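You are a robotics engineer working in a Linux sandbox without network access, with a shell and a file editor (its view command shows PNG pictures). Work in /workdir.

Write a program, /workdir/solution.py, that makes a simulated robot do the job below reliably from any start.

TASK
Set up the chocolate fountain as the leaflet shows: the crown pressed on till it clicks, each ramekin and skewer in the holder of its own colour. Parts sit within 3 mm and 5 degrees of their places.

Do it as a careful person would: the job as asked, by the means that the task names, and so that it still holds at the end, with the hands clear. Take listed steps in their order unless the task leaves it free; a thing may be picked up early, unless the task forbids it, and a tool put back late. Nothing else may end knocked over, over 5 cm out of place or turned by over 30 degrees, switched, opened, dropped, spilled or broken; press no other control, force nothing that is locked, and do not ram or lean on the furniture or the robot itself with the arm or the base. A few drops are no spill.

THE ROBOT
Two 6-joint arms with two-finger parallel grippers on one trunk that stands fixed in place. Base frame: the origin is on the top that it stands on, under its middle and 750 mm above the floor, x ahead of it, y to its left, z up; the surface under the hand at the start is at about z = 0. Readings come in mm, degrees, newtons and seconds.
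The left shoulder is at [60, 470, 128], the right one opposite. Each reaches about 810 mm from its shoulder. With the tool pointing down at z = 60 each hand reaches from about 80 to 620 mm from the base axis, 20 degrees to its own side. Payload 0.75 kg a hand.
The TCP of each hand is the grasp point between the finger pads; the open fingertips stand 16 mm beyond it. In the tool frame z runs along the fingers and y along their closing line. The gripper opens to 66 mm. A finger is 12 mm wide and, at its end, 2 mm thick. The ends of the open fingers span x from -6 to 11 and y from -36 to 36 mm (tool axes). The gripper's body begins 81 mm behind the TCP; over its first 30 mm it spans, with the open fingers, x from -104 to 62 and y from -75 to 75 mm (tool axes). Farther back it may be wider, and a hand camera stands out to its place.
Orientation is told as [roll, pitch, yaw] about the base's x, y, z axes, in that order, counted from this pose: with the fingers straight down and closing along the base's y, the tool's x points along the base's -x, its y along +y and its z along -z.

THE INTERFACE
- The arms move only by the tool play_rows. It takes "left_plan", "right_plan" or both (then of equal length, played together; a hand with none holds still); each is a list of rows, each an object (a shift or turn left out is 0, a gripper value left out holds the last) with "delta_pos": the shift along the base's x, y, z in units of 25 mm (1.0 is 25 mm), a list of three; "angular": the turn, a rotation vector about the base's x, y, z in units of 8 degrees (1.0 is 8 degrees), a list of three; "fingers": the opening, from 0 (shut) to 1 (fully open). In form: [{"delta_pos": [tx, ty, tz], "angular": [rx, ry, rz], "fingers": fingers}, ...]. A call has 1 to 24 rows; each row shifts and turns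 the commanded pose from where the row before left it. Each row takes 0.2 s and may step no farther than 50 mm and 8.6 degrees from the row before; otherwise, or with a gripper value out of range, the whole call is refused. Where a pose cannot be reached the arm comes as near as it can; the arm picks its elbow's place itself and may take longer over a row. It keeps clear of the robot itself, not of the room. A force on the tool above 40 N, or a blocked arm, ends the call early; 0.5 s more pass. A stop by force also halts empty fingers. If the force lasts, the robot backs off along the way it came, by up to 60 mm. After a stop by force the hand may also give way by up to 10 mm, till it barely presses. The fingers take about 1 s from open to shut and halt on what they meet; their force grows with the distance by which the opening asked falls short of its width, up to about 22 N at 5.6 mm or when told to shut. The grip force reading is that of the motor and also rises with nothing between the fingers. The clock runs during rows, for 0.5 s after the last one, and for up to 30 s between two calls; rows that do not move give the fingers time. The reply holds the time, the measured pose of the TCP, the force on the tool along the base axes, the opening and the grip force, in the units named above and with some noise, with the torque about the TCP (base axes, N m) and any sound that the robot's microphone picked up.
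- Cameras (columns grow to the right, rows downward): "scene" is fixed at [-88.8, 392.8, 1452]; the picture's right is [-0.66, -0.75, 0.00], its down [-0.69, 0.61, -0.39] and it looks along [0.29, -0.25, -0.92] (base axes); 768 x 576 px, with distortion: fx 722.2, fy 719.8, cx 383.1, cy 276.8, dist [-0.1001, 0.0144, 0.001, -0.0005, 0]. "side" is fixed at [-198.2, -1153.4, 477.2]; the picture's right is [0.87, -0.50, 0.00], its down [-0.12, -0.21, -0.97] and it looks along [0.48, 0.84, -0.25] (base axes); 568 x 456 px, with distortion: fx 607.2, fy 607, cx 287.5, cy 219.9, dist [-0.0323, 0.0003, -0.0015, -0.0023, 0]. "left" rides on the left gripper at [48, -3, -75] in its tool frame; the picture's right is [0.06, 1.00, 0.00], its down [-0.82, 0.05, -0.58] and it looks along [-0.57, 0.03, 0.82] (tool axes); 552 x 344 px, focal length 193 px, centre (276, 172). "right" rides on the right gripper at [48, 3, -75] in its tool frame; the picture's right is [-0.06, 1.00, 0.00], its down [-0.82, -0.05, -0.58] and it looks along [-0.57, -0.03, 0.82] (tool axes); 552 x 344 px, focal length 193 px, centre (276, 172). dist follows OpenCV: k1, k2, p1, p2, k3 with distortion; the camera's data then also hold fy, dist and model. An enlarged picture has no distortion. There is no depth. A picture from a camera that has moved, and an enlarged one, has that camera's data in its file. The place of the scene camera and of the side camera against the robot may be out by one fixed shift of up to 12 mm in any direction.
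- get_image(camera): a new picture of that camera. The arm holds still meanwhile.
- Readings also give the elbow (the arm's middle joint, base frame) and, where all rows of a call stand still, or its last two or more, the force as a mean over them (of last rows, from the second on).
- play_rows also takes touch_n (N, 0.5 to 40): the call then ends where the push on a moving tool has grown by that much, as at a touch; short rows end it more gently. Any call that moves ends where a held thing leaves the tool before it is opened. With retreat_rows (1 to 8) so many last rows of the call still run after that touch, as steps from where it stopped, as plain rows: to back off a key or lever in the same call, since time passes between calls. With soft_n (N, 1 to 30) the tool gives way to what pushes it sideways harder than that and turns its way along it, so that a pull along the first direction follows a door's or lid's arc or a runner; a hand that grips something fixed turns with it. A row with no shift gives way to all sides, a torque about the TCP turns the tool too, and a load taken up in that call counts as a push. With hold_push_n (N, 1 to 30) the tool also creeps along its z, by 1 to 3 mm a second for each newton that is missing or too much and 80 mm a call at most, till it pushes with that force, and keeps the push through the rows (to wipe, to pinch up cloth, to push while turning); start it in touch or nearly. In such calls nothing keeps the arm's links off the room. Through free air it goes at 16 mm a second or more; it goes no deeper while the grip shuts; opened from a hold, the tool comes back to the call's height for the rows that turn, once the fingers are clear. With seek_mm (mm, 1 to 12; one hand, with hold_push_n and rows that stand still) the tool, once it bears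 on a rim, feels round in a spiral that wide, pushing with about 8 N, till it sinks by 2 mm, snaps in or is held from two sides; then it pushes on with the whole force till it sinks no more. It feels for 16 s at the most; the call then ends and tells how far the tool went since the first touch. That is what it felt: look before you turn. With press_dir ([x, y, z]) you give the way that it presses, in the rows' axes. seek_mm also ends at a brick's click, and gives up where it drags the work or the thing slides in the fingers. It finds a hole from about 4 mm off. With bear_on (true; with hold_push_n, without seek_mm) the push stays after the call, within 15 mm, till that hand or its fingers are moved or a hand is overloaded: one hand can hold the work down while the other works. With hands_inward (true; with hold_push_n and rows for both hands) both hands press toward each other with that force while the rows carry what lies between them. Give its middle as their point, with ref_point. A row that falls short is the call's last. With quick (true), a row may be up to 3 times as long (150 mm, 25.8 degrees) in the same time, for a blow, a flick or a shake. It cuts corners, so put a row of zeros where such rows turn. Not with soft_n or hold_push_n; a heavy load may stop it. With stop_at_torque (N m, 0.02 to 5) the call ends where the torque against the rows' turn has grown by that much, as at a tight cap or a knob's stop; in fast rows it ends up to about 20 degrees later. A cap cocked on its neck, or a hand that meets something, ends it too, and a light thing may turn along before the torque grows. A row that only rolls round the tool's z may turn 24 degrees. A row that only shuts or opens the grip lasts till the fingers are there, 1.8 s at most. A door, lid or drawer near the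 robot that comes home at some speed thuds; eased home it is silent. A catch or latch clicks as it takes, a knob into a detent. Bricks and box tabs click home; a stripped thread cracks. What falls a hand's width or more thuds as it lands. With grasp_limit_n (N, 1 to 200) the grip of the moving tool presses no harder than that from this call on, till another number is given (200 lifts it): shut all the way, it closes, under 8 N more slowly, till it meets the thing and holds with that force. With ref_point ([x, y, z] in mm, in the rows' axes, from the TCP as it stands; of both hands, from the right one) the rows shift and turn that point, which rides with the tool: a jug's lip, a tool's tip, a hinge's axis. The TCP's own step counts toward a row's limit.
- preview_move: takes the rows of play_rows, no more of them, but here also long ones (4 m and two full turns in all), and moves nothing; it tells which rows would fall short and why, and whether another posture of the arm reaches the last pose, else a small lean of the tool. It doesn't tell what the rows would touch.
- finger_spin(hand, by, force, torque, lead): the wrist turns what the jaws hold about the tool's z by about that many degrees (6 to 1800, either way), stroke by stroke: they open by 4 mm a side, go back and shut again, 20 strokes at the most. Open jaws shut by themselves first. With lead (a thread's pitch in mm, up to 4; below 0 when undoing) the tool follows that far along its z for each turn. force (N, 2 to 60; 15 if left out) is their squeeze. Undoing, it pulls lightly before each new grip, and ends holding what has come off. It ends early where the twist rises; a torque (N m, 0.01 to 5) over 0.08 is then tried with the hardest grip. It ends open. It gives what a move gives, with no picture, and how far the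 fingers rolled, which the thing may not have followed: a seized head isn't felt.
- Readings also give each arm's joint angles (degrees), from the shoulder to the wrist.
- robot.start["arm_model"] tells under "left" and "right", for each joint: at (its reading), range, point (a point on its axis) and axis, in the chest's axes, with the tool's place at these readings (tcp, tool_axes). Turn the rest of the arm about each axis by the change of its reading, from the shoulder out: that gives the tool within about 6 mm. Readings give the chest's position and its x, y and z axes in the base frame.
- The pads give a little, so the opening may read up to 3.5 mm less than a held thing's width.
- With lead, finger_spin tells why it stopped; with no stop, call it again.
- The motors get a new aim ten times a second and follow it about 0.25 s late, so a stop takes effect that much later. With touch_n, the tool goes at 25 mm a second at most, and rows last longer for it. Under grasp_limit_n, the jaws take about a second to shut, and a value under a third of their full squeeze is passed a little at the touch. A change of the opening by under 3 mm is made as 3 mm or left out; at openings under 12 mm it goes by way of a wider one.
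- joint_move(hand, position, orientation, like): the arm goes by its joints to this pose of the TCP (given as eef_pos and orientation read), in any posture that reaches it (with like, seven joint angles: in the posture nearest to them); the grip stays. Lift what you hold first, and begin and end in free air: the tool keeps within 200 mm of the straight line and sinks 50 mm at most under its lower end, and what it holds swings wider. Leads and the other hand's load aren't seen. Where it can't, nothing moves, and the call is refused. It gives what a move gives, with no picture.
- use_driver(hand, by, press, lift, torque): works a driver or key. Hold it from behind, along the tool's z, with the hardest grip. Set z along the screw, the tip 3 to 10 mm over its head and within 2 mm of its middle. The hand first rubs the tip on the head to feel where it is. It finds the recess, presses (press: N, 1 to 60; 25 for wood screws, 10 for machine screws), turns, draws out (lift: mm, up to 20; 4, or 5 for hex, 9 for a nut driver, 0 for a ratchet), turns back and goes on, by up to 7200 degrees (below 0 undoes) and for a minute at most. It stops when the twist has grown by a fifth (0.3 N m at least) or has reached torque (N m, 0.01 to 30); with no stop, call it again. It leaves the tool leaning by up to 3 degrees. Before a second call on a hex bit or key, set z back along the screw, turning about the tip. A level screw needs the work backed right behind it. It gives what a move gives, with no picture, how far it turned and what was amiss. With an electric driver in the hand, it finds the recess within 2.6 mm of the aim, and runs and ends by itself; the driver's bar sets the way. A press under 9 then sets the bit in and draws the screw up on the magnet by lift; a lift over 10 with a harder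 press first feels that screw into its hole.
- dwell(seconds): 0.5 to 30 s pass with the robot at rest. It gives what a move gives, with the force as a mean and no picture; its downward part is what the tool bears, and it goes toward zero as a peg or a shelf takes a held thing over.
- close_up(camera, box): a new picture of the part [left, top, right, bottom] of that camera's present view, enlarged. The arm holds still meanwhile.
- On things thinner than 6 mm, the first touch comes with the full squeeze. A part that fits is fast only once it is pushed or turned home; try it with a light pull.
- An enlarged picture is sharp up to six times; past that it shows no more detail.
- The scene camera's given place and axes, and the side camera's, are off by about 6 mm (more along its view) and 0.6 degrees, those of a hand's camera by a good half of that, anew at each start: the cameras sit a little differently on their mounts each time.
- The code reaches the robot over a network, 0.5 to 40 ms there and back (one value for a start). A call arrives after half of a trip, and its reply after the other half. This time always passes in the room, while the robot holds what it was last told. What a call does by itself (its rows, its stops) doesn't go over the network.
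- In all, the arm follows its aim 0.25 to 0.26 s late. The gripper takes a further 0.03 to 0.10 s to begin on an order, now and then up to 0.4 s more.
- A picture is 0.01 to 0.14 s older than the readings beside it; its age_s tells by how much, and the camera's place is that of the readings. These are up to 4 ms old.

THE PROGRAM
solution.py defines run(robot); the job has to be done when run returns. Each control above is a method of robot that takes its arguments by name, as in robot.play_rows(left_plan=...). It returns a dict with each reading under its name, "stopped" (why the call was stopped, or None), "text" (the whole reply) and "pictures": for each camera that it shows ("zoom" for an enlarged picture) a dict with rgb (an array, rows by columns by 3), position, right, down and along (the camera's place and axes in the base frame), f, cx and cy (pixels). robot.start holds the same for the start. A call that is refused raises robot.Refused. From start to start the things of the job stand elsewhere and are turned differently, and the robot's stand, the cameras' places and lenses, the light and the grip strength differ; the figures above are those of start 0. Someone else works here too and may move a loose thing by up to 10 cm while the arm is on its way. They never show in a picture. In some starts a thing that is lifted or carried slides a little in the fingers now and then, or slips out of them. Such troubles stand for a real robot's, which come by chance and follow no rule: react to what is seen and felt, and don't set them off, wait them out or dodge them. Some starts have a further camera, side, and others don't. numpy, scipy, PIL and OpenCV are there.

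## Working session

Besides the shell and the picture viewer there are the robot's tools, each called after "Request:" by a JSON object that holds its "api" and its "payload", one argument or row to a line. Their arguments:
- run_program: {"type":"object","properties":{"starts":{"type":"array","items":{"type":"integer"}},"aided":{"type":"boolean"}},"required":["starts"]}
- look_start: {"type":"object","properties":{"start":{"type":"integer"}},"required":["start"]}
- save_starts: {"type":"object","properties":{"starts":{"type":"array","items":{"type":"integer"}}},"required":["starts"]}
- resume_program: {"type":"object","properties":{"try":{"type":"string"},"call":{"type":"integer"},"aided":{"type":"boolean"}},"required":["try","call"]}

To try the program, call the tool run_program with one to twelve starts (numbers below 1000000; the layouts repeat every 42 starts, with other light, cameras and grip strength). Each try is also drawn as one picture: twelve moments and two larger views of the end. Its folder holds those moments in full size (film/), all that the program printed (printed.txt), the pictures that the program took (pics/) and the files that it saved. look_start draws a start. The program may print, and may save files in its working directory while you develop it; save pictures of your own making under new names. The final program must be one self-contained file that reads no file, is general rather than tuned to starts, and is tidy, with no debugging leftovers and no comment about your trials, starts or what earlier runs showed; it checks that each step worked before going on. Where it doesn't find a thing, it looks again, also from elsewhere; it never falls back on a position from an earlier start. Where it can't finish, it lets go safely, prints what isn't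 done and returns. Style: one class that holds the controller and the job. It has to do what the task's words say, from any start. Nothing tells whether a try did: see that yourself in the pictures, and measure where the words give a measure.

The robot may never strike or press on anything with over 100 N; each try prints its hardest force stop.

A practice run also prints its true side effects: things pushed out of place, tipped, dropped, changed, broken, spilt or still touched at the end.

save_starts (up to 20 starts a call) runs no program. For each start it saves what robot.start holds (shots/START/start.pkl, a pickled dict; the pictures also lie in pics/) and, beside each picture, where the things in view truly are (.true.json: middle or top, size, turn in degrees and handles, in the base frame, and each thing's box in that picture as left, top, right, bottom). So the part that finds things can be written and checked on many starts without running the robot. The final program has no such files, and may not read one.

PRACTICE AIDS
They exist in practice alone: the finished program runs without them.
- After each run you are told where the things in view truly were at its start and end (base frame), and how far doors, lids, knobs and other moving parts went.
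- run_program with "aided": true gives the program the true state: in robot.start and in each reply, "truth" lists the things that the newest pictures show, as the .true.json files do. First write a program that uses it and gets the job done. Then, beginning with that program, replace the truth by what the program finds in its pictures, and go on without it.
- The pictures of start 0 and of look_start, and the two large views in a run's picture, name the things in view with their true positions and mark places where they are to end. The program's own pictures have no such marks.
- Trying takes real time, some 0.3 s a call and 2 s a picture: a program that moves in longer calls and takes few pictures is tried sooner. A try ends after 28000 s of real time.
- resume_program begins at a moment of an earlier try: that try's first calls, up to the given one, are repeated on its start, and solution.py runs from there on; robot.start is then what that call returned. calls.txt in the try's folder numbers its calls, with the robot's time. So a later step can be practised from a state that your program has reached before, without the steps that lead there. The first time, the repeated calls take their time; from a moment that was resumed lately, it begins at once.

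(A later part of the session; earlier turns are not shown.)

```bash
cd /workdir/dev; for s in 166 167 168 169; do echo == $s; grep -h "LEAN\|install\|straighten" ../runs/053_start$s/log.txt | grep -i "skewer\|LEAN" | cut -c1-150 | head -90; done
```

```text
== 166
 428   LEAN set_down left holder 0 try 1 True 0.59 [-1.5  4. ] top 4.3 tool [-3.3  2.7]
 466   LEAN set_down right holder 1 try 1 True 0.72 [-3.3  2.2] top 4.0 tool [-0.5  3.9]
 506   LEAN set_down right holder 2 try 1 True 0.69 [3.2 5.1] top 6.0 tool [6.  0.9]
 519   LEAN straighten right holder 2 try 2 True 0.70 [5.2 4.1] top 6.6 tool [ 6.5 -1.2]
 532   LEAN set_down right holder 2 try 2 True 0.73 [-4.2  2.5] top 4.9 tool [-0.9  4.8]
 572   LEAN set_down right holder 3 try 1 True 0.71 [-1.5 -4.1] top 4.4 tool [-4.4  0. ]
 609   LEAN set_down right holder 4 try 1 True 0.76 [-2.3 -7.5] top 7.9 tool [-7.5  2.2]
 621   LEAN straighten left holder 4 try 2 True 0.59 [ 2.7 -3.1] top 4.2 tool [3.9 1.6]
 634   LEAN set_down left holder 4 try 2 True 0.69 [-1.8 -4.9] top 5.2 tool [ 4.  -3.4]
 671   LEAN set_down right holder 5 try 1 True 0.77 [-2.  -4.8] top 5.2 tool [-5.1  1.1]
 676   LEAN review_skewers scene holder 0 try 1 True 0.84 [-2.7  3.9] top 4.8 
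 676   LEAN review_skewers scene holder 1 try 1 True 0.76 [-3.9  1.7] top 4.3 
 676   LEAN review_skewers scene holder 2 try 2 True 0.85 [-3.4  1.4] top 3.7 
 676   LEAN review_skewers scene holder 3 try 1 True 0.79 [-0.8 -3.9] top 3.9 
 676   LEAN review_skewers scene holder 4 try 2 True 0.82 [-1.2 -6.5] top 6.6 
 676   LEAN review_skewers scene holder 5 try 1 True 0.79 [-1.7 -6.4] top 6.6 
 686   LEAN straighten left holder 5 try 2 True 0.57 [ 2.5 -5.4] top 6.0 tool [6.  0.6]
 696   LEAN set_down left holder 5 try 2 True 0.77 [-5.5  2.9] top 6.2 tool [-4.6 -4.2]
 708   LEAN straighten left holder 4 try 3 True 0.59 [ 2.8 -2.6] top 3.8 tool [3.3 1.8]
 715   LEAN set_down left holder 4 try 3 True 0.68 [-2.  -4.9] top 5.3 tool [ 4.  -3.5]
 728   LEAN straighten left holder 5 try 3 True 0.65 [0.5 3.8] top 3.8 tool [-3.4  1.7]
 736   LEAN set_down left holder 5 try 3 True 0.63 [ 2.8 -0.2] top 2.8 tool [1.1 2.5]
 740   LEAN review_skewers scene holder 0 try 1 True 0.82 [-3.   4.1] top 5.1 
 740   LEAN review_skewers scene holder 1 try 1 True 0.79 [-2.8 -4.6] top 5.4 
 740   LEAN review_skewers scene holder 2 try 2 True 0.82 [-3.6  1.8] top 4.0 
 740   LEAN review_skewers scene holder 3 try 1 True 0.79 [-0.9 -3.9] top 4.0 
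 740   LEAN review_skewers scene holder 4 try 3 True 0.82 [-1.6 -6.3] top 6.5 
 740   LEAN review_skewers scene holder 5 try 3 True 0.87 [ 3.4 -1.4] top 3.7 
 754   LEAN straighten left holder 4 try 4 True 0.59 [ 1.7 -3. ] top 3.4 tool [3.4 0.6]
 761   LEAN set_down left holder 4 try 4 True 0.69 [-5.2 -0.9] top 5.2 tool [-0.9 -5.2]
 766   LEAN review_skewers scene holder 0 try 1 True 0.83 [-3.1  4.2] top 5.2 
 766   LEAN review_skewers scene holder 1 try 1 True 0.70 [-4.1  1.8] top 4.5 
 766   LEAN review_skewers scene holder 2 try 2 True 0.76 [-3.9  2.2] top 4.4 
 766   LEAN review_skewers scene holder 3 try 1 True 0.79 [-0.9 -4. ] top 4.1 
 766   LEAN review_skewers scene holder 4 try 4 False 0.90 [0. 0.] top 0.0 
 766   LEAN review_skewers scene holder 5 try 3 True 0.88 [ 3.5 -1.5] top 3.8 
== 167
 403   LEAN set_down right holder 3 try 1 True 0.80 [-6.   1.3] top 6.2 tool [-3.7  4.9]
 414   LEAN straighten right holder 3 try 2 True 0.73 [-0.1 -3.7] top 3.7 tool [-2.9 -2.3]
 427   LEAN set_down right holder 3 try 2 True 0.79 [-4.2  1.9] top 4.6 tool [-1.3  4.4]
 480   LEAN set_down left holder 2 try 1 True 0.74 [-2.4  5.8] top 6.3 tool [-5.6  2.8]
 491   LEAN straighten left holder 2 try 2 True 0.78 [-5.8  3. ] top 6.5 tool [-6.3 -1.4]
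 498   LEAN set_down left holder 2 try 2 True 0.80 [2.5 5.6] top 6.1 tool [-1.6  5.9]
 534   LEAN set_down right holder 4 try 1 True 0.79 [6.2 2.1] top 6.6 tool [ 6.1 -2.3]
 547   LEAN straighten right holder 4 try 2 True 0.59 [6.5 2. ] top 6.8 tool [ 6.2 -2.7]
 560   LEAN set_down right holder 4 try 2 True 0.75 [-5.1  2.2] top 5.5 tool [-2.5  4.9]
 612   LEAN set_down left holder 1 try 1 True 0.77 [-2.6  3.6] top 4.4 tool [-4.2  1. ]
 656   LEAN set_down right holder 5 try 1 True 0.73 [-4.3 -1.5] top 4.6 tool [-3.9  2.4]
 711   LEAN set_down left holder 0 try 1 True 0.74 [-4.3  4.2] top 6.0 tool [-6.   0.5]
 722   LEAN straighten left holder 0 try 2 True 0.65 [-3.7  2.3] top 4.3 tool [-4.3 -0.6]
 735   LEAN set_down left holder 0 try 2 True 0.80 [-6.3  4.3] top 7.6 tool [-7.6 -0.6]
 746   LEAN straighten left holder 2 try 3 True 0.76 [-5.1  0.7] top 5.1 tool [-4.4 -2.7]
 759   LEAN set_down left holder 2 try 3 True 0.72 [3.4 2. ] top 3.9 tool [1.3 3.7]
 769   LEAN straighten left holder 0 try 3 True 0.58 [-5.   1.3] top 5.2 tool [-4.6 -2.2]
 782   LEAN set_down left holder 0 try 3 True 0.82 [0.4 6.8] top 6.8 tool [-4.1  5.5]
 793   LEAN straighten left holder 0 try 4 True 0.61 [-3.1  0.9] top 3.3 tool [-3.  -1.4]
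 802   LEAN set_down left holder 0 try 4 True 0.79 [2.1 6.9] top 7.2 tool [-2.8  6.7]
 814   LEAN straighten left holder 0 try 5 True 0.63 [-3.2 -1.1] top 3.3 tool [-1.7 -2.9]
 823   LEAN set_down left holder 0 try 5 True 0.81 [0.1 7.7] top 7.7 tool [-4.9  6. ]
 833   LEAN straighten left holder 0 try 6 True 0.64 [-5.  -1.2] top 5.1 tool [-3.  -4.1]
 846   LEAN set_down left holder 0 try 6 True 0.77 [-1.9  5.7] top 6.0 tool [-5.1  3.2]
 850   LEAN review_skewers scene holder 3 try 2 True 0.83 [-7.   1.8] top 7.3 
 850   LEAN review_skewers scene holder 2 try 3 True 0.78 [4.1 1.7] top 4.5 
 850   LEAN review_skewers scene holder 4 try 2 True 0.84 [-8.  2.] top 8.2 
 850   LEAN review_skewers scene holder 1 try 1 True 0.78 [-2.6  3.2] top 4.1 
 850   LEAN review_skewers scene holder 5 try 1 True 0.87 [-6.  -0.6] top 6.1 
 850   LEAN review_skewers scene holder 0 try 6 True 0.82 [-1.6  5.1] top 5.4 
 860   LEAN straighten right holder 5 try 2 True 0.65 [ 0.8 -4.2] top 4.3 tool [-2.7 -3.3]
 873   LEAN set_down right holder 5 try 2 True 0.78 [-3.6  4.1] top 5.5 tool [0.8 5.4]
 884   LEAN straighten right holder 3 try 3 True 0.78 [ 0.5 -2.6] top 2.6 tool [-1.7 -2. ]
 897   LEAN set_down right holder 3 try 3 True 0.79 [-3.7 -2.6] top 4.5 tool [-4.4  1.2]
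 906   LEAN straighten right holder 4 try 3 True 0.72 [-1.  -4.3] top 4.4 tool [-3.5 -2.6]
 914   LEAN set_down right holder 4 try 3 True 0.72 [-2.7  6.1] top 6.7 tool [1.9 6.4]
 925   LEAN straighten right holder 4 try 4 True 0.68 [5.2 2.6] top 5.8 tool [ 5.3 -2.4]
 935   LEAN set_down right holder 4 try 4 True 0.75 [-6.1  3.5] top 7.0 tool [-1.3  6.9]
 950   LEAN straighten right holder 4 try 5 True 0.70 [ 1.1 -4.1] top 4.3 tool [-2.4 -3.5]
 963   LEAN set_down right holder 4 try 5 True 0.76 [-6.7  3.5] top 7.6 tool [-1.6  7.4]
 975   LEAN straighten right holder 4 try 6 True 0.66 [ 0.5 -3.5] top 3.6 tool [-1.9 -3. ]
 985   LEAN set_down right holder 4 try 6 True 0.75 [-5.9  3.7] top 7.0 tool [-2.1  6.6]
 995   LEAN straighten right holder 4 try 7 True 0.69 [ 0.7 -3.2] top 3.2 tool [-2.  -2.5]
1002   LEAN set_down right holder 4 try 7 True 0.73 [1.4 7.6] top 7.7 tool [6.7 3.8]
1012   LEAN straighten right holder 4 try 8 True 0.71 [6.2 4.8] top 7.9 tool [ 7.7 -1.6]
1024   LEAN set_down right holder 4 try 8 True 0.74 [-4.8 -1.9] top 5.1 tool [-4.5  2.5]
1028   LEAN review_skewers scene holder 3 try 3 True 0.83 [-5.2 -3.8] top 6.4 
1028   LEAN review_skewers scene holder 2 try 3 True 0.78 [5.4 2.1] top 5.8 
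1028   LEAN review_skewers scene holder 4 try 8 True 0.84 [-5.4 -2.4] top 5.9 
1028   LEAN review_skewers scene holder 1 try 1 True 0.78 [-3.1  3.8] top 4.9 
1028   LEAN review_skewers scene holder 5 try 2 True 0.82 [-4.4  5.8] top 7.3 
1028   LEAN review_skewers scene holder 0 try 6 True 0.76 [0.2 7.4] top 7.4 
1040   LEAN straighten right holder 3 try 4 True 0.85 [-2.8 -3.6] top 4.6 tool [-4.5 -0.9]
1047   LEAN set_down right holder 3 try 4 True 0.86 [-2.9 -3.5] top 4.5 tool [-4.5 -0.8]
1057   LEAN straighten right holder 5 try 3 True 0.58 [3.2 0.3] top 3.2 tool [ 2.3 -2.3]
1064   LEAN set_down right holder 5 try 3 True 0.74 [1.  3.3] top 3.5 tool [3.2 1.3]
1073   LEAN straighten left holder 0 try 7 True 0.64 [-4.1 -0. ] top 4.1 tool [-3.1 -2.7]
1080   LEAN set_down left holder 0 try 7 True 0.77 [4.2 3.4] top 5.5 tool [1.  5.4]
1084   LEAN review_skewers scene holder 3 try 4 True 0.78 [-3.1 -3.8] top 4.9 
1084   LEAN review_skewers scene holder 2 try 3 True 0.80 [5.9 2.2] top 6.3 
1084   LEAN review_skewers scene holder 4 try 8 True 0.81 [-5.6 -2.5] top 6.1 
1084   LEAN review_skewers scene holder 1 try 1 True 0.74 [-3.2  3.9] top 5.0 
1084   LEAN review_skewers scene holder 5 try 3 True 0.76 [0.8 4.3] top 4.3 
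1084   LEAN review_skewers scene holder 0 try 7 True 0.77 [4.9 2.7] top 5.6 
1097   LEAN straighten left holder 2 try 4 True 0.73 [ 0.6 -3.5] top 3.5 tool [ 2.7 -2.3]
1105   LEAN set_down left holder 2 try 4 True 0.75 [5.  3.9] top 6.3 tool [1.4 6.2]
1120   LEAN straighten left holder 2 try 5 True 0.75 [ 0.5 -3. ] top 3.1 tool [ 2.3 -2. ]
1130   LEAN set_down left holder 2 try 5 True 0.75 [3.8 3.4] top 5.0 tool [0.7 5. ]
1134   LEAN review_skewers scene holder 3 try 4 True 0.80 [-3.5 -3.9] top 5.3 
1134   LEAN review_skewers scene holder 2 try 5 True 0.79 [3.9 2.9] top 4.9 
1134   LEAN review_skewers scene holder 4 try 8 True 0.84 [-6.1 -2.7] top 6.7 
1134   LEAN review_skewers scene holder 1 try 1 True 0.72 [-3.3  4.2] top 5.3 
1134   LEAN review_skewers scene holder 5 try 3 True 0.78 [0.7 4.6] top 4.6 
1134   LEAN review_skewers scene holder 0 try 7 True 0.76 [5.4 2.9] top 6.1 
1145   LEAN straighten right holder 4 try 9 True 0.80 [-2.9 -3.8] top 4.8 tool [-4.4 -1.8]
1157   LEAN set_down right holder 4 try 9 True 0.76 [-4. -1.] top 4.2 tool [-4.   1.1]
1161   LEAN review_skewers scene holder 3 try 4 True 0.80 [-3.6 -4. ] top 5.4 
1161   LEAN review_skewers scene holder 2 try 5 True 0.79 [3.9 3.2] top 5.0 
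1161   LEAN review_skewers scene holder 4 try 9 True 0.83 [-5. -1.] top 5.1 
1161   LEAN review_skewers scene holder 1 try 1 True 0.71 [-3.4  4.3] top 5.5 
1161   LEAN review_skewers scene holder 5 try 3 True 0.77 [0.6 4.7] top 4.7 
1161   LEAN review_skewers scene holder 0 try 7 True 0.77 [5.6 3.1] top 6.4 
1165   LEAN review_skewers scene holder 3 try 4 True 0.79 [-3.6 -3.9] top 5.4 
1165   LEAN review_skewers scene holder 2 try 5 True 0.79 [3.9 3.2] top 5.0 
1165   LEAN review_skewers scene holder 4 try 9 True 0.83 [-5.1 -1. ] top 5.2 
1165   LEAN review_skewers scene holder 1 try 1 True 0.72 [-3.4  4.3] top 5.5 
1165   LEAN review_skewers scene holder 5 try 3 True 0.77 [0.6 4.7] top 4.7 
1165   LEAN review_skewers scene holder 0 try 8 True 0.76 [5.6 3.1] top 6.3 
== 168
 436   LEAN set_down left holder 2 try 1 True 0.84 [-4.7 -4.5] top 6.6 tool [-0.6 -6.5]
 446   LEAN straighten left holder 2 try 2 True 0.73 [ 1.  -3.3] top 3.4 tool [ 3.3 -0.8]
 459   LEAN set_down left holder 2 try 2 True 0.81 [-2.5  7.1] top 7.5 tool [-7.4  1.3]
 491   LEAN set_down right holder 3 try 1 True 0.78 [-0.8 -4.3] top 4.3 tool [-3.7 -2.2]
 543   LEAN set_down left holder 1 try 1 True 0.78 [-2.6 -3.9] top 4.7 tool [ 0.6 -4.7]
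 575   LEAN set_down right holder 4 try 1 True 0.70 [3.7 1.3] top 3.9 tool [ 3.4 -2. ]
 631   LEAN set_down left holder 0 try 1 True 0.80 [-3.9  5.1] top 6.5 tool [-6.3  1.4]
 645   LEAN straighten left holder 0 try 2 True 0.75 [-4.4  0.7] top 4.5 tool [-3.8 -2.4]
 654   LEAN set_down left holder 0 try 2 True 0.81 [2.4 6.2] top 6.6 tool [-2.1  6.3]
 686   LEAN set_down right holder 5 try 1 True 0.69 [4.8 2.6] top 5.4 tool [ 5. -2.]
 696   LEAN straighten left holder 2 try 3 False 0.39 [0. 0.] top 0.0 tool [0. 0.]
 709   LEAN set_down left holder 2 try 3 True 0.79 [1.  6.5] top 6.6 tool [-2.4  6.1]
 720   LEAN straighten left holder 2 try 4 True 0.56 [-4.3  1.9] top 4.7 tool [-4.6 -0.6]
 727   LEAN set_down left holder 2 try 4 True 0.83 [-5.4  1.9] top 5.7 tool [-5.6 -1. ]
 737   LEAN straighten left holder 0 try 3 True 0.66 [-1.6 -2.3] top 2.8 tool [-0.3 -2.8]
 747   LEAN set_down left holder 0 try 3 True 0.82 [1.5 5.9] top 6.1 tool [-1.7  5.8]
 753   LEAN review_skewers scene holder 2 try 4 True 0.68 [-5.6  1.8] top 5.9 
 753   LEAN review_skewers scene holder 3 try 1 True 0.78 [-1.2 -5.5] top 5.6 
 753   LEAN review_skewers scene holder 1 try 1 True 0.75 [-3.2 -4.9] top 5.9 
 753   LEAN review_skewers scene holder 4 try 1 True 0.77 [3.9 1.3] top 4.2 
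 753   LEAN review_skewers scene holder 0 try 4 True 0.75 [1.3 5.6] top 5.7 
 753   LEAN review_skewers scene holder 5 try 1 True 0.76 [5.2 3.9] top 6.5 
 762   LEAN straighten right holder 5 try 2 True 0.58 [4.  5.2] top 6.6 tool [6.6 0.3]
 772   LEAN set_down right holder 5 try 2 True 0.71 [-5.8 -1.3] top 5.9 tool [-4.7  3.6]
 778   LEAN review_skewers scene holder 2 try 4 True 0.68 [-5.7  1.8] top 6.0 
 778   LEAN review_skewers scene holder 3 try 1 True 0.78 [-1.3 -5.6] top 5.8 
 778   LEAN review_skewers scene holder 1 try 2 True 0.75 [-3.3 -5. ] top 6.0 
 778   LEAN review_skewers scene holder 4 try 1 True 0.76 [3.9 1.3] top 4.1 
 778   LEAN review_skewers scene holder 0 try 4 True 0.74 [1.3 5.7] top 5.9 
 778   LEAN review_skewers scene holder 5 try 3 True 0.80 [-5.7 -0.8] top 5.7 
 787   LEAN straighten left holder 1 try 3 True 0.64 [0.5 0.2] top 0.6 tool [0.3 0.5]
 794   LEAN set_down left holder 1 try 3 True 0.74 [ 0.4 -3. ] top 3.1 tool [ 2.3 -2. ]
 798   LEAN review_skewers scene holder 2 try 4 True 0.67 [-5.9  1.8] top 6.1 
 798   LEAN review_skewers scene holder 3 try 1 True 0.77 [-1.3 -5.8] top 5.9 
 798   LEAN review_skewers scene holder 1 try 3 True 0.72 [ 0.4 -3.2] top 3.3 
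 798   LEAN review_skewers scene holder 4 try 1 True 0.76 [4.  1.3] top 4.2 
 798   LEAN review_skewers scene holder 0 try 4 True 0.75 [1.2 5.8] top 5.9 
 798   LEAN review_skewers scene holder 5 try 3 True 0.80 [-5.8 -0.8] top 5.9 
 810   LEAN straighten right holder 3 try 2 True 0.70 [-3.8 -3.2] top 4.9 tool [-4.9 -0. ]
 817   LEAN set_down right holder 3 try 2 True 0.69 [-6.4 -3.6] top 7.3 tool [-7.2  1.2]
 830   LEAN straighten right holder 3 try 3 False 0.00 [0. 0.] top 0.0 tool [0. 0.]
 843   LEAN set_down right holder 3 try 3 True 0.71 [-7. -3.] top 7.6 tool [-7.4  2. ]
 860   LEAN straighten right holder 3 try 4 True 0.69 [-2.2 -5.3] top 5.7 tool [-5.4 -1.7]
 869   LEAN set_down right holder 3 try 4 True 0.65 [-5.7 -2.7] top 6.3 tool [-5.8  2.5]
 885   LEAN straighten right holder 3 try 5 True 0.71 [-2.5 -5.1] top 5.7 tool [-5.5 -1.5]
 895   LEAN set_down right holder 3 try 5 True 0.66 [-6.7 -2.8] top 7.3 tool [-6.5  3.3]
 908   LEAN straighten right holder 3 try 6 True 0.73 [-1.6 -4.7] top 5.0 tool [-4.7 -1.8]
 915   LEAN set_down right holder 3 try 6 True 0.63 [-4.6  2.7] top 5.3 tool [-0.9  5.3]
 920   LEAN review_skewers scene holder 2 try 5 True 0.66 [-6.5  2.1] top 6.8 
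 920   LEAN review_skewers scene holder 3 try 6 True 0.78 [-4.5  2.6] top 5.2 
 920   LEAN review_skewers scene holder 1 try 3 True 0.73 [ 0.3 -3.6] top 3.6 
 920   LEAN review_skewers scene holder 4 try 1 True 0.76 [4.2 1.3] top 4.4 
 920   LEAN review_skewers scene holder 0 try 4 True 0.69 [1.4 6.4] top 6.6 
 920   LEAN review_skewers scene holder 5 try 3 True 0.81 [-6.6 -0.4] top 6.6 
 935   LEAN straighten right holder 5 try 4 True 0.57 [-0.6 -3.9] top 3.9 tool [-3.4 -2. ]
 943   LEAN set_down right holder 5 try 4 True 0.76 [-5.   3.2] top 5.9 tool [-0.7  5.9]
 957   LEAN straighten left holder 2 try 6 True 0.77 [-6.3  4.2] top 7.6 tool [-7.5 -0.9]
 964   LEAN set_down left holder 2 try 6 True 0.78 [2.5 0.5] top 2.5 tool [1.6 1.9]
 978   LEAN straighten left holder 0 try 5 True 0.69 [-0.7 -2.1] top 2.2 tool [ 0.4 -2.1]
 985   LEAN set_down left holder 0 try 5 True 0.82 [-2.6  4.9] top 5.6 tool [-4.8  2.9]
 989   LEAN review_skewers scene holder 2 try 6 True 0.67 [2.  0.3] top 2.0 
 989   LEAN review_skewers scene holder 3 try 6 True 0.77 [-4.7  2.8] top 5.5 
 989   LEAN review_skewers scene holder 1 try 3 True 0.75 [-1.8 -4.5] top 4.8 
 989   LEAN review_skewers scene holder 4 try 1 True 0.76 [4.5 1.4] top 4.7 
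 989   LEAN review_skewers scene holder 0 try 5 True 0.79 [-2.7  4.7] top 5.4 
 989   LEAN review_skewers scene holder 5 try 4 True 0.78 [-5.  4.] top 6.4 
 997   LEAN straighten right holder 5 try 5 True 0.51 [0.8 0.3] top 0.8 tool [ 0.6 -0.5]
1010   LEAN set_down right holder 5 try 5 True 0.68 [4.7 4.2] top 6.3 tool [ 5.9 -2. ]
1016   LEAN review_skewers scene holder 2 try 6 True 0.67 [2.  0.3] top 2.1 
1016   LEAN review_skewers scene holder 3 try 6 True 0.74 [-2.5  1.2] top 2.8 
1016   LEAN review_skewers scene holder 1 try 3 True 0.76 [-1.8 -4.5] top 4.9 
1016   LEAN review_skewers scene holder 4 try 1 True 0.76 [4.6 1.4] top 4.9 
1016   LEAN review_skewers scene holder 0 try 5 True 0.78 [-2.7  4.8] top 5.5 
1016   LEAN review_skewers scene holder 5 try 6 True 0.75 [4.8 4.8] top 6.8 
1024   LEAN straighten right holder 5 try 7 True 0.54 [3.3 3.6] top 4.8 tool [ 4.8 -0.2]
1036   LEAN set_down right holder 5 try 7 True 0.72 [-1.8  4.9] top 5.2 tool [2.6 4.5]
1040   LEAN review_skewers scene holder 2 try 6 True 0.67 [2.  0.3] top 2.0 
1040   LEAN review_skewers scene holder 3 try 6 True 0.77 [-4.9  3. ] top 5.8 
1040   LEAN review_skewers scene holder 1 try 3 True 0.76 [-1.8 -4.6] top 4.9 
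1040   LEAN review_skewers scene holder 4 try 1 True 0.76 [4.7 1.5] top 4.9 
1040   LEAN review_skewers scene holder 0 try 5 True 0.78 [-2.7  4.9] top 5.6 
1040   LEAN review_skewers scene holder 5 try 7 True 0.73 [-1.4  5.7] top 5.8 
== 169
 404   LEAN set_down right holder 3 try 1 True 0.76 [ 1.7 -4.4] top 4.7 tool [-2.1 -4.2]
 464   LEAN set_down left holder 2 try 1 True 0.56 [-5.6  3.5] top 6.6 tool [-6.6 -0.9]
 475   LEAN straighten left holder 2 try 2 True 0.55 [-4.6  1.6] top 4.9 tool [-4.6 -1.7]
 484   LEAN set_down left holder 2 try 2 True 0.63 [0.2 6.9] top 6.9 tool [-4.2  5.4]
 521   LEAN set_down right holder 4 try 1 True 0.67 [-3.1  0.7] top 3.2 tool [-1.5  2.8]
 580   LEAN set_down left holder 1 try 1 True 0.64 [-4.9  1.1] top 5.1 tool [-4.5 -2.3]
 621   LEAN set_down right holder 5 try 1 True 0.75 [-3.7 -5.1] top 6.3 tool [-6.3  0.7]
 637   LEAN straighten right holder 5 try 2 True 0.49 [-1.2 -4.8] top 5.0 tool [-4.8 -1.4]
 650   LEAN set_down right holder 5 try 2 True 0.73 [-3.7 -1.9] top 4.2 tool [-3.5  2.2]
 706   LEAN set_down left holder 0 try 1 True 0.62 [-4.1  2.4] top 4.7 tool [-4.7 -0.8]
 716   LEAN straighten left holder 2 try 3 True 0.56 [-6.3  2.2] top 6.6 tool [-6.2 -2.3]
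 725   LEAN set_down left holder 2 try 3 True 0.57 [ 6.5 -1.3] top 6.6 tool [5.8 3.1]
 736   LEAN straighten left holder 2 try 4 True 0.56 [ 2.8 -4.6] top 5.4 tool [ 5.1 -1.7]
 744   LEAN set_down left holder 2 try 4 True 0.60 [ 3.1 -1.4] top 3.4 tool [3.3 0.9]
 748   LEAN review_skewers scene holder 3 try 1 True 0.73 [ 3.3 -5. ] top 6.0 
 748   LEAN review_skewers scene holder 2 try 4 True 0.74 [ 4.1 -2.6] top 4.8 
 748   LEAN review_skewers scene holder 4 try 1 True 0.84 [-3.2  1. ] top 3.3 
 748   LEAN review_skewers scene holder 1 try 1 True 0.80 [-5.2  0.8] top 5.3 
 748   LEAN review_skewers scene holder 5 try 2 True 0.84 [-4.3 -1.9] top 4.7 
 748   LEAN review_skewers scene holder 0 try 1 True 0.81 [-3.9  1.9] top 4.3 
 757   LEAN straighten right holder 3 try 2 True 0.63 [-1.2 -2.3] top 2.6 tool [-2.5 -0.5]
 765   LEAN set_down right holder 3 try 2 True 0.73 [2.3 1.9] top 3.0 tool [ 3.  -0.6]
 770   LEAN review_skewers scene holder 3 try 2 True 0.75 [2.4 2.2] top 3.2 
 770   LEAN review_skewers scene holder 2 try 4 True 0.75 [ 4.1 -2.7] top 4.9 
 770   LEAN review_skewers scene holder 4 try 1 True 0.84 [-3.2  0.9] top 3.3 
 770   LEAN review_skewers scene holder 1 try 1 True 0.81 [-5.3  0.8] top 5.3 
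 770   LEAN review_skewers scene holder 5 try 2 True 0.84 [-4.4 -1.9] top 4.8 
 770   LEAN review_skewers scene holder 0 try 1 True 0.81 [-3.9  2. ] top 4.3 
```

```bash
cd /workdir/dev; sed -n 275,410p src/d_job.py; grep -n "skewer" src/a_geometry.py src/b_vision.py; grep -n "^def doubt_of" -A12 src/*.py; grep -n "^def locate" -A45 src/b_vision.py; grep -n "TUBES" src/a_geometry.py src/b_vision.py
```

```text
    # ------------------------------------------------------------ looking

    def take_view(self, camera, points, margin):
        """A view from the scene or a hand camera, enlarged to the points and a margin round them."""
        arm = self.arms.get(camera)
        whole = arm.picture if arm else self.overview
        size = np.array(whole["rgb"].shape[1::-1])
        frame = self.tool(arm) @ arm.mount if arm else self.scene_fix @ camera_pose(whole)
        local = apply(inverse(frame), np.reshape(points, (-1, 3)))
        depth = np.maximum(local[:, 2:], 30)
        flat = local[:, :2] / depth
        if whole.get("dist") is not None:
            flat = flat * (1 + whole["dist"][0] * (flat ** 2).sum(1, keepdims=True))
        low, high = (np.clip((whole["cx"], whole["cy"]) + whole["f"] * corner, 0, size)
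                     for corner in ((flat - margin / depth).min(0), (flat + margin / depth).max(0)))
        reach = np.clip(((high - low) / size).max(), 1 / 6, 1) * size / 2
        centre = np.clip((low + high) / 2, reach, size - reach)
        box = np.clip(np.r_[centre - reach, centre + reach], 0, np.r_[size, size])
        picture = self.robot.close_up(camera=camera, box=box.tolist())["pictures"]["zoom"]
        if arm:
            told = self.read_joints(camera, camera_pose(picture) @ inverse(arm.told_mount))
            view = make_view(picture, chain(arm.shoulder, told + arm.offsets)[0] @ arm.mount, arm.lens)
            view.told = told
            self.mask_fingers(arm, view)
        else:
            view = make_view(picture, self.scene_fix @ camera_pose(picture))
            self.mask_arms(view)
        view.camera = camera
        return view

    def mask_fingers(self, arm, view):
        inner = self.reading[arm.side + "_opening"] / 2
        for side in (-1, 1):
            sections = [[(x, side * y, z + 1) for x in (low - 1, high + 1) for y in (inner - 0.3, inner + thick + 3)]
                        for z, low, high, thick in FINGER[:-1]]
            for first, second in zip(sections, sections[1:]):
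                cover(view, apply(inverse(arm.mount), first + second))

    def mask_arms(self, view):
        for arm in self.arms.values():
            centres, radii = self.spheres(arm, self.joints(arm), arm.opening)
            local = apply(inverse(view.frame), centres)
            radii = radii + np.where(radii < LINK_RADIUS, 8, 32)
            for (x, y), radius in zip(pixels(view, local), radii * view.focal / local[:, 2]):
                cv2.circle(view.mask, (int(x), int(y)), int(radius), 1, -1)

    def others(self, things):
        return bodies(other for other in self.fixtures + self.parts
                      if other.frame is not None and not among(other, things))

    def fit_part(self, view, part, frame, shift, tilt):
        """Fits a part that lies within about shift mm and tilt degrees of frame; the fit holds its pose."""
        fits, threaded = [], part.kind == "auger"
        pivot = next((apply(self.tool(arm), PADS) for arm in self.arms.values() if arm.part is part),
                     middle(part.kind, frame))
        for spin in np.arange(6 if threaded else 1) * np.pi / 3:
            guess = frame @ pose(turn(2, spin))
            fits.append(locate(view, [(SHAPES[part.kind], guess)], pivot,
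                               doubt_of(guess, shift, tilt, 25 if threaded else 0.1), self.others([part])))
            fits[-1].frame, fits[-1].view, fits[-1].kind = fits[-1].move @ guess, view, part.kind
        return max(fits, key=lambda fit: fit.merit)

    def look_at(self, camera, part, shift, tilt, view=None, least=FOUND):
        """Finds a part again near where it should be.  False if it doesn't show there."""
        view = view or self.take_view(camera, outline(part), 10 + 3 * shift)
        fit = self.fit_part(view, part, part.frame, shift, tilt)
        if fit.score < least + 0.15:
            wider = self.fit_part(view, part, part.frame, 2.5 * shift, 3 * tilt)
            fit = wider if wider.score > fit.score + 0.12 else fit
        if fit.score >= least:
            part.frame, part.trust = fit.frame, max(part.trust, fit.evidence)
        return fit.score >= least

    def check_grip(self, arm):
        if abs(self.reading[arm.side + "_opening"] - arm.opening) > 4:
            raise RuntimeError("the " + arm.part.kind + " has slipped")

    def look_in_hand(self, arm, view=None):
        """Measures how the part really sits between the fingers, in which it may have slid or swung."""
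        self.check_grip(arm)
        part = arm.part
        part.frame = self.tool(arm) @ arm.hold
        view = view or self.take_view(arm.side, outline(part), 20)
        tool = view.frame @ inverse(arm.mount)
        fit = self.fit_part(view, part, tool @ arm.hold, *((0.3, 0.3) if arm.sighted else (1.2, 2.5)))
        if fit.score < FOUND and arm.sighted:
            arm.sighted = False
            raise RuntimeError("the skewer has moved in the fingers")
        if fit.score < (FOUND if part.kind == "skewer" else 0.58):
            slides, swings = ((8, 20), range(-60, 61, 15)) if fit.score < FOUND + 0.05 else ((8,), (0,))
            guesses = [shifted(tool @ arm.hold, -slide * UP)
                       for slide in ((8, 20, 32, 44) if part.kind == "tower" else slides)]
            guesses += [tool @ twist(np.r_[0, 0, 0, 0, swing * DEG, 0], PADS) @ arm.hold for swing in swings]
            rivals = telling(self.fit_part(view, part, frame, 4, 6) for frame in guesses)
            fit = max([fit] + rivals, key=lambda rival: rival.score + 0.08 * (rival is fit))
        if fit.score < (0.36 if part.kind == "auger" else FOUND):
            raise RuntimeError("the " + part.kind + " doesn't show in the hand")
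        part.frame, arm.hold = fit.frame, inverse(tool) @ fit.frame

    def view_shaft(self, arm, height):
        """A view of the held skewer and its pose; None where another part may hide its shaft at that height."""
        frame = self.tool(arm) @ arm.hold
        view = self.take_view(arm.side, apply(frame, [-70 * UP, 128 * UP]), 12)
        around = apply(frame, np.concatenate([circle(5, height + z, 6) for z in (-5, 10)]))
        if not hidden(bodies(part for part in self.parts if part.placed), view.frame[:3, 3], around).any():
            return view, view.frame @ inverse(arm.mount) @ arm.hold

    def sight_tip(self, arm):
        """Corrects a held skewer's tilt, which its outline hardly tells, by where views agree that its tip is."""
        self.look_in_hand(arm)
        over, votes = self.over_seat(arm, KINDS["skewer"].rise - 2), []
        inward = over[:3, 1] * np.sign(over[:3, 1] @ (self.base.frame - self.seat(arm.part))[:3, 3])
        for aside in (13, 20, -22, 16, -13, 10):
            self.glide(arm, shifted(over, aside * inward))
            seen = self.view_shaft(arm, 0)
            votes.append(shaft_end(*seen) if seen else (0, 0))
            ends, weights = np.transpose(votes)
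            agree = abs(ends - ends[:, None]) < 3.5
            support = np.where(agree, 1, -0.5) @ weights
            if support.max() > 1.15:
                end, eye = np.average(ends, weights=weights * agree[support.argmax()]), arm.mount[:3, 3]
                tip, ray = apply(arm.hold, [0 * UP, end * UP]) - eye
                lever = tip + eye - PADS
                swing = np.cross(lever, ray * norm(tip) / norm(ray) - tip) / (lever @ tip / norm(tip)) ** 2
                arm.hold, arm.sighted = twist(np.r_[0, 0, 0, swing], PADS) @ arm.hold, True
                return
        raise RuntimeError("the skewer's tip doesn't show")

    def check_entered(self, arm):
        """Makes sure that a lowered skewer's shaft goes into its holder's mouth, and not past it."""
        mouth = KINDS["skewer"].gates[0][0] - self.height(arm)
        seen = self.view_shaft(arm, mouth)
        if seen and misses_mouth(*seen, mouth):
            raise RuntimeError("the skewer has missed its holder")

    def lookout(self, arm, target, aside=0, lean=0, roll=0, beyond=0, nearest=320):
src/a_geometry.py:1:"""Sets up the chocolate fountain: ramekins, basin, auger, tower, tiers, crown, skewers.
src/a_geometry.py:223:    "skewer": [(0, 0, 0, 1), (1.9, 3.2, 0, 1), (1.9, 78.8, 0, 1), (6, 81.3, .7, 1), (6, 126, 0, 1),
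src/a_geometry.py:243:SHAPES["full rack"] = [solid(name, at) for at in SOCKETS for name in ("socket", "skewer")]
src/b_vision.py:333:    """How plainly a skewer's shaft shows at each height: by a colour that is no blend of those on its two sides."""
src/b_vision.py:342:    """At what height the shaft of a skewer at frame is seen to end, and how plainly."""
src/b_vision.py:349:    """Whether a skewer that should enter a tube at that height leaves its dark bore empty, or covers its wall."""
src/b_vision.py:260:def doubt_of(frame, shift, tilt, spin=0.1):
src/b_vision.py-261-    """Covariance of a pose: shift in mm along the base's axes, tilt and spin of its axis in degrees."""
src/b_vision.py-262-    doubt = np.diag(np.r_[np.ones(3) * shift, np.zeros(3)] ** 2)
src/b_vision.py-263-    doubt[3:, 3:] = frame[:3, :3] @ np.diag(np.radians([tilt, tilt, spin]) ** 2) @ frame[:3, :3].T
src/b_vision.py-264-    return doubt
src/b_vision.py-265-
src/b_vision.py-266-
src/b_vision.py-267-def scan(view, shape, frames, half, step, count=3):
src/b_vision.py-268-    """Slides the shape in each of the poses over a square; gives the best scores and poses for each."""
src/b_vision.py-269-    ticks = np.arange(-half, half + step / 2, step)
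src/b_vision.py-270-    grid = np.array([(x, y, 0) for x in ticks for y in ticks], float)
src/b_vision.py-271-    slides, found = (grid @ view.frame[:3, :3]).astype(np.float32), []
src/b_vision.py-272-    for frame in frames:
251:def locate(view, bodies, centre, doubt, others=(), lens_doubt=1e-5):
252-    """The rigid move that lays the bodies on the picture; score is the share of edges found."""
253-    prior = np.diag(np.r_[np.zeros(6), lens_doubt ** -2])
254-    prior[:6, :6] = inverse(doubt)
255-    edges = visible_edges(view, bodies, others, gap=9, most=200)
256-    starts = coarse_motions(view, edges, centre, doubt) if len(edges.points) >= 10 else [np.zeros(6)]
257-    return max((refine(view, bodies, others, centre, prior, start) for start in starts), key=lambda fit: fit.merit)
258-
259-
260-def doubt_of(frame, shift, tilt, spin=0.1):
261-    """Covariance of a pose: shift in mm along the base's axes, tilt and spin of its axis in degrees."""
262-    doubt = np.diag(np.r_[np.ones(3) * shift, np.zeros(3)] ** 2)
263-    doubt[3:, 3:] = frame[:3, :3] @ np.diag(np.radians([tilt, tilt, spin]) ** 2) @ frame[:3, :3].T
264-    return doubt
265-
266-
267-def scan(view, shape, frames, half, step, count=3):
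268-    """Slides the shape in each of the poses over a square; gives the best scores and poses for each."""
269-    ticks = np.arange(-half, half + step / 2, step)
270-    grid = np.array([(x, y, 0) for x in ticks for y in ticks], float)
271-    slides, found = (grid @ view.frame[:3, :3]).astype(np.float32), []
272-    for frame in frames:
273-        edges = visible_edges(view, [(shape, frame)], gap=6, most=80 if len(shape) == 1 else 200, cropped=False)
274-        if len(edges.points) >= 12:
275-            spread = max(2, round(0.55 * step * view.focal / edges.points[:, 2].mean()))
276-            scores = edge_support(view, edges, edges.points.astype(np.float32) + slides[:, None], spread)
277-            found += [(scores[k], shifted(frame, grid[k])) for k in peaks(grid, scores, count, 30)]
278-    return found
279-
280-
281-def odd_spots(plans):
282-    """Oddness and place of spots with rare colours; each plan is a view, a grid 2 mm fine and its free points."""
283-    counts, sorted_plans, found = np.zeros((48, 48, 48)), [], []
284-    for view, grid, free in plans:
285-        where = pixels(view, apply(inverse(view.frame), grid)).astype(np.float32)
286-        covered = cv2.remap(view.mask, where, None, cv2.INTER_NEAREST, borderValue=1) | ~free
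287-        logs = np.log(cv2.remap(cv2.GaussianBlur(view.rgb, (0, 0), 1.5), where, None, cv2.INTER_LINEAR) + 12.0)
288-        cells = np.clip(logs @ [[20, 0, 1.3], [-20, 14, 1.3], [0, -14, 1.3]] + (24, 24, 0), 0, 47).astype(int)
289-        free = cv2.dilate(covered, np.ones((5, 5))) == 0
290-        np.add.at(counts, tuple(cells[free].T), 1)
291-        sorted_plans.append((grid, free, cells))
292-    shares = gaussian_filter(counts, 0.8) / max(counts.sum(), 1)
293-    for grid, free, cells in sorted_plans:
294-        oddness = cv2.GaussianBlur(free / (1 + (shares[tuple(np.moveaxis(cells, -1, 0))] / 0.0008) ** 2), (0, 0), 6)
295-        summits = (oddness == cv2.dilate(oddness, np.ones((15, 15)))) & (oddness > 0.1)
296-        found += [(oddness[i, j], grid[i, j]) for i, j in np.argwhere(summits[12:-12, 12:-12]) + 12]
src/a_geometry.py:228:TUBES = [polar(120, degrees) for degrees in (86, 65, 44, -44, -65, -86)]
src/a_geometry.py:241:SHAPES["base"] = [solid("plate")] + [solid("ring", at) for at in RINGS] + [solid("tube", at) for at in TUBES]
```

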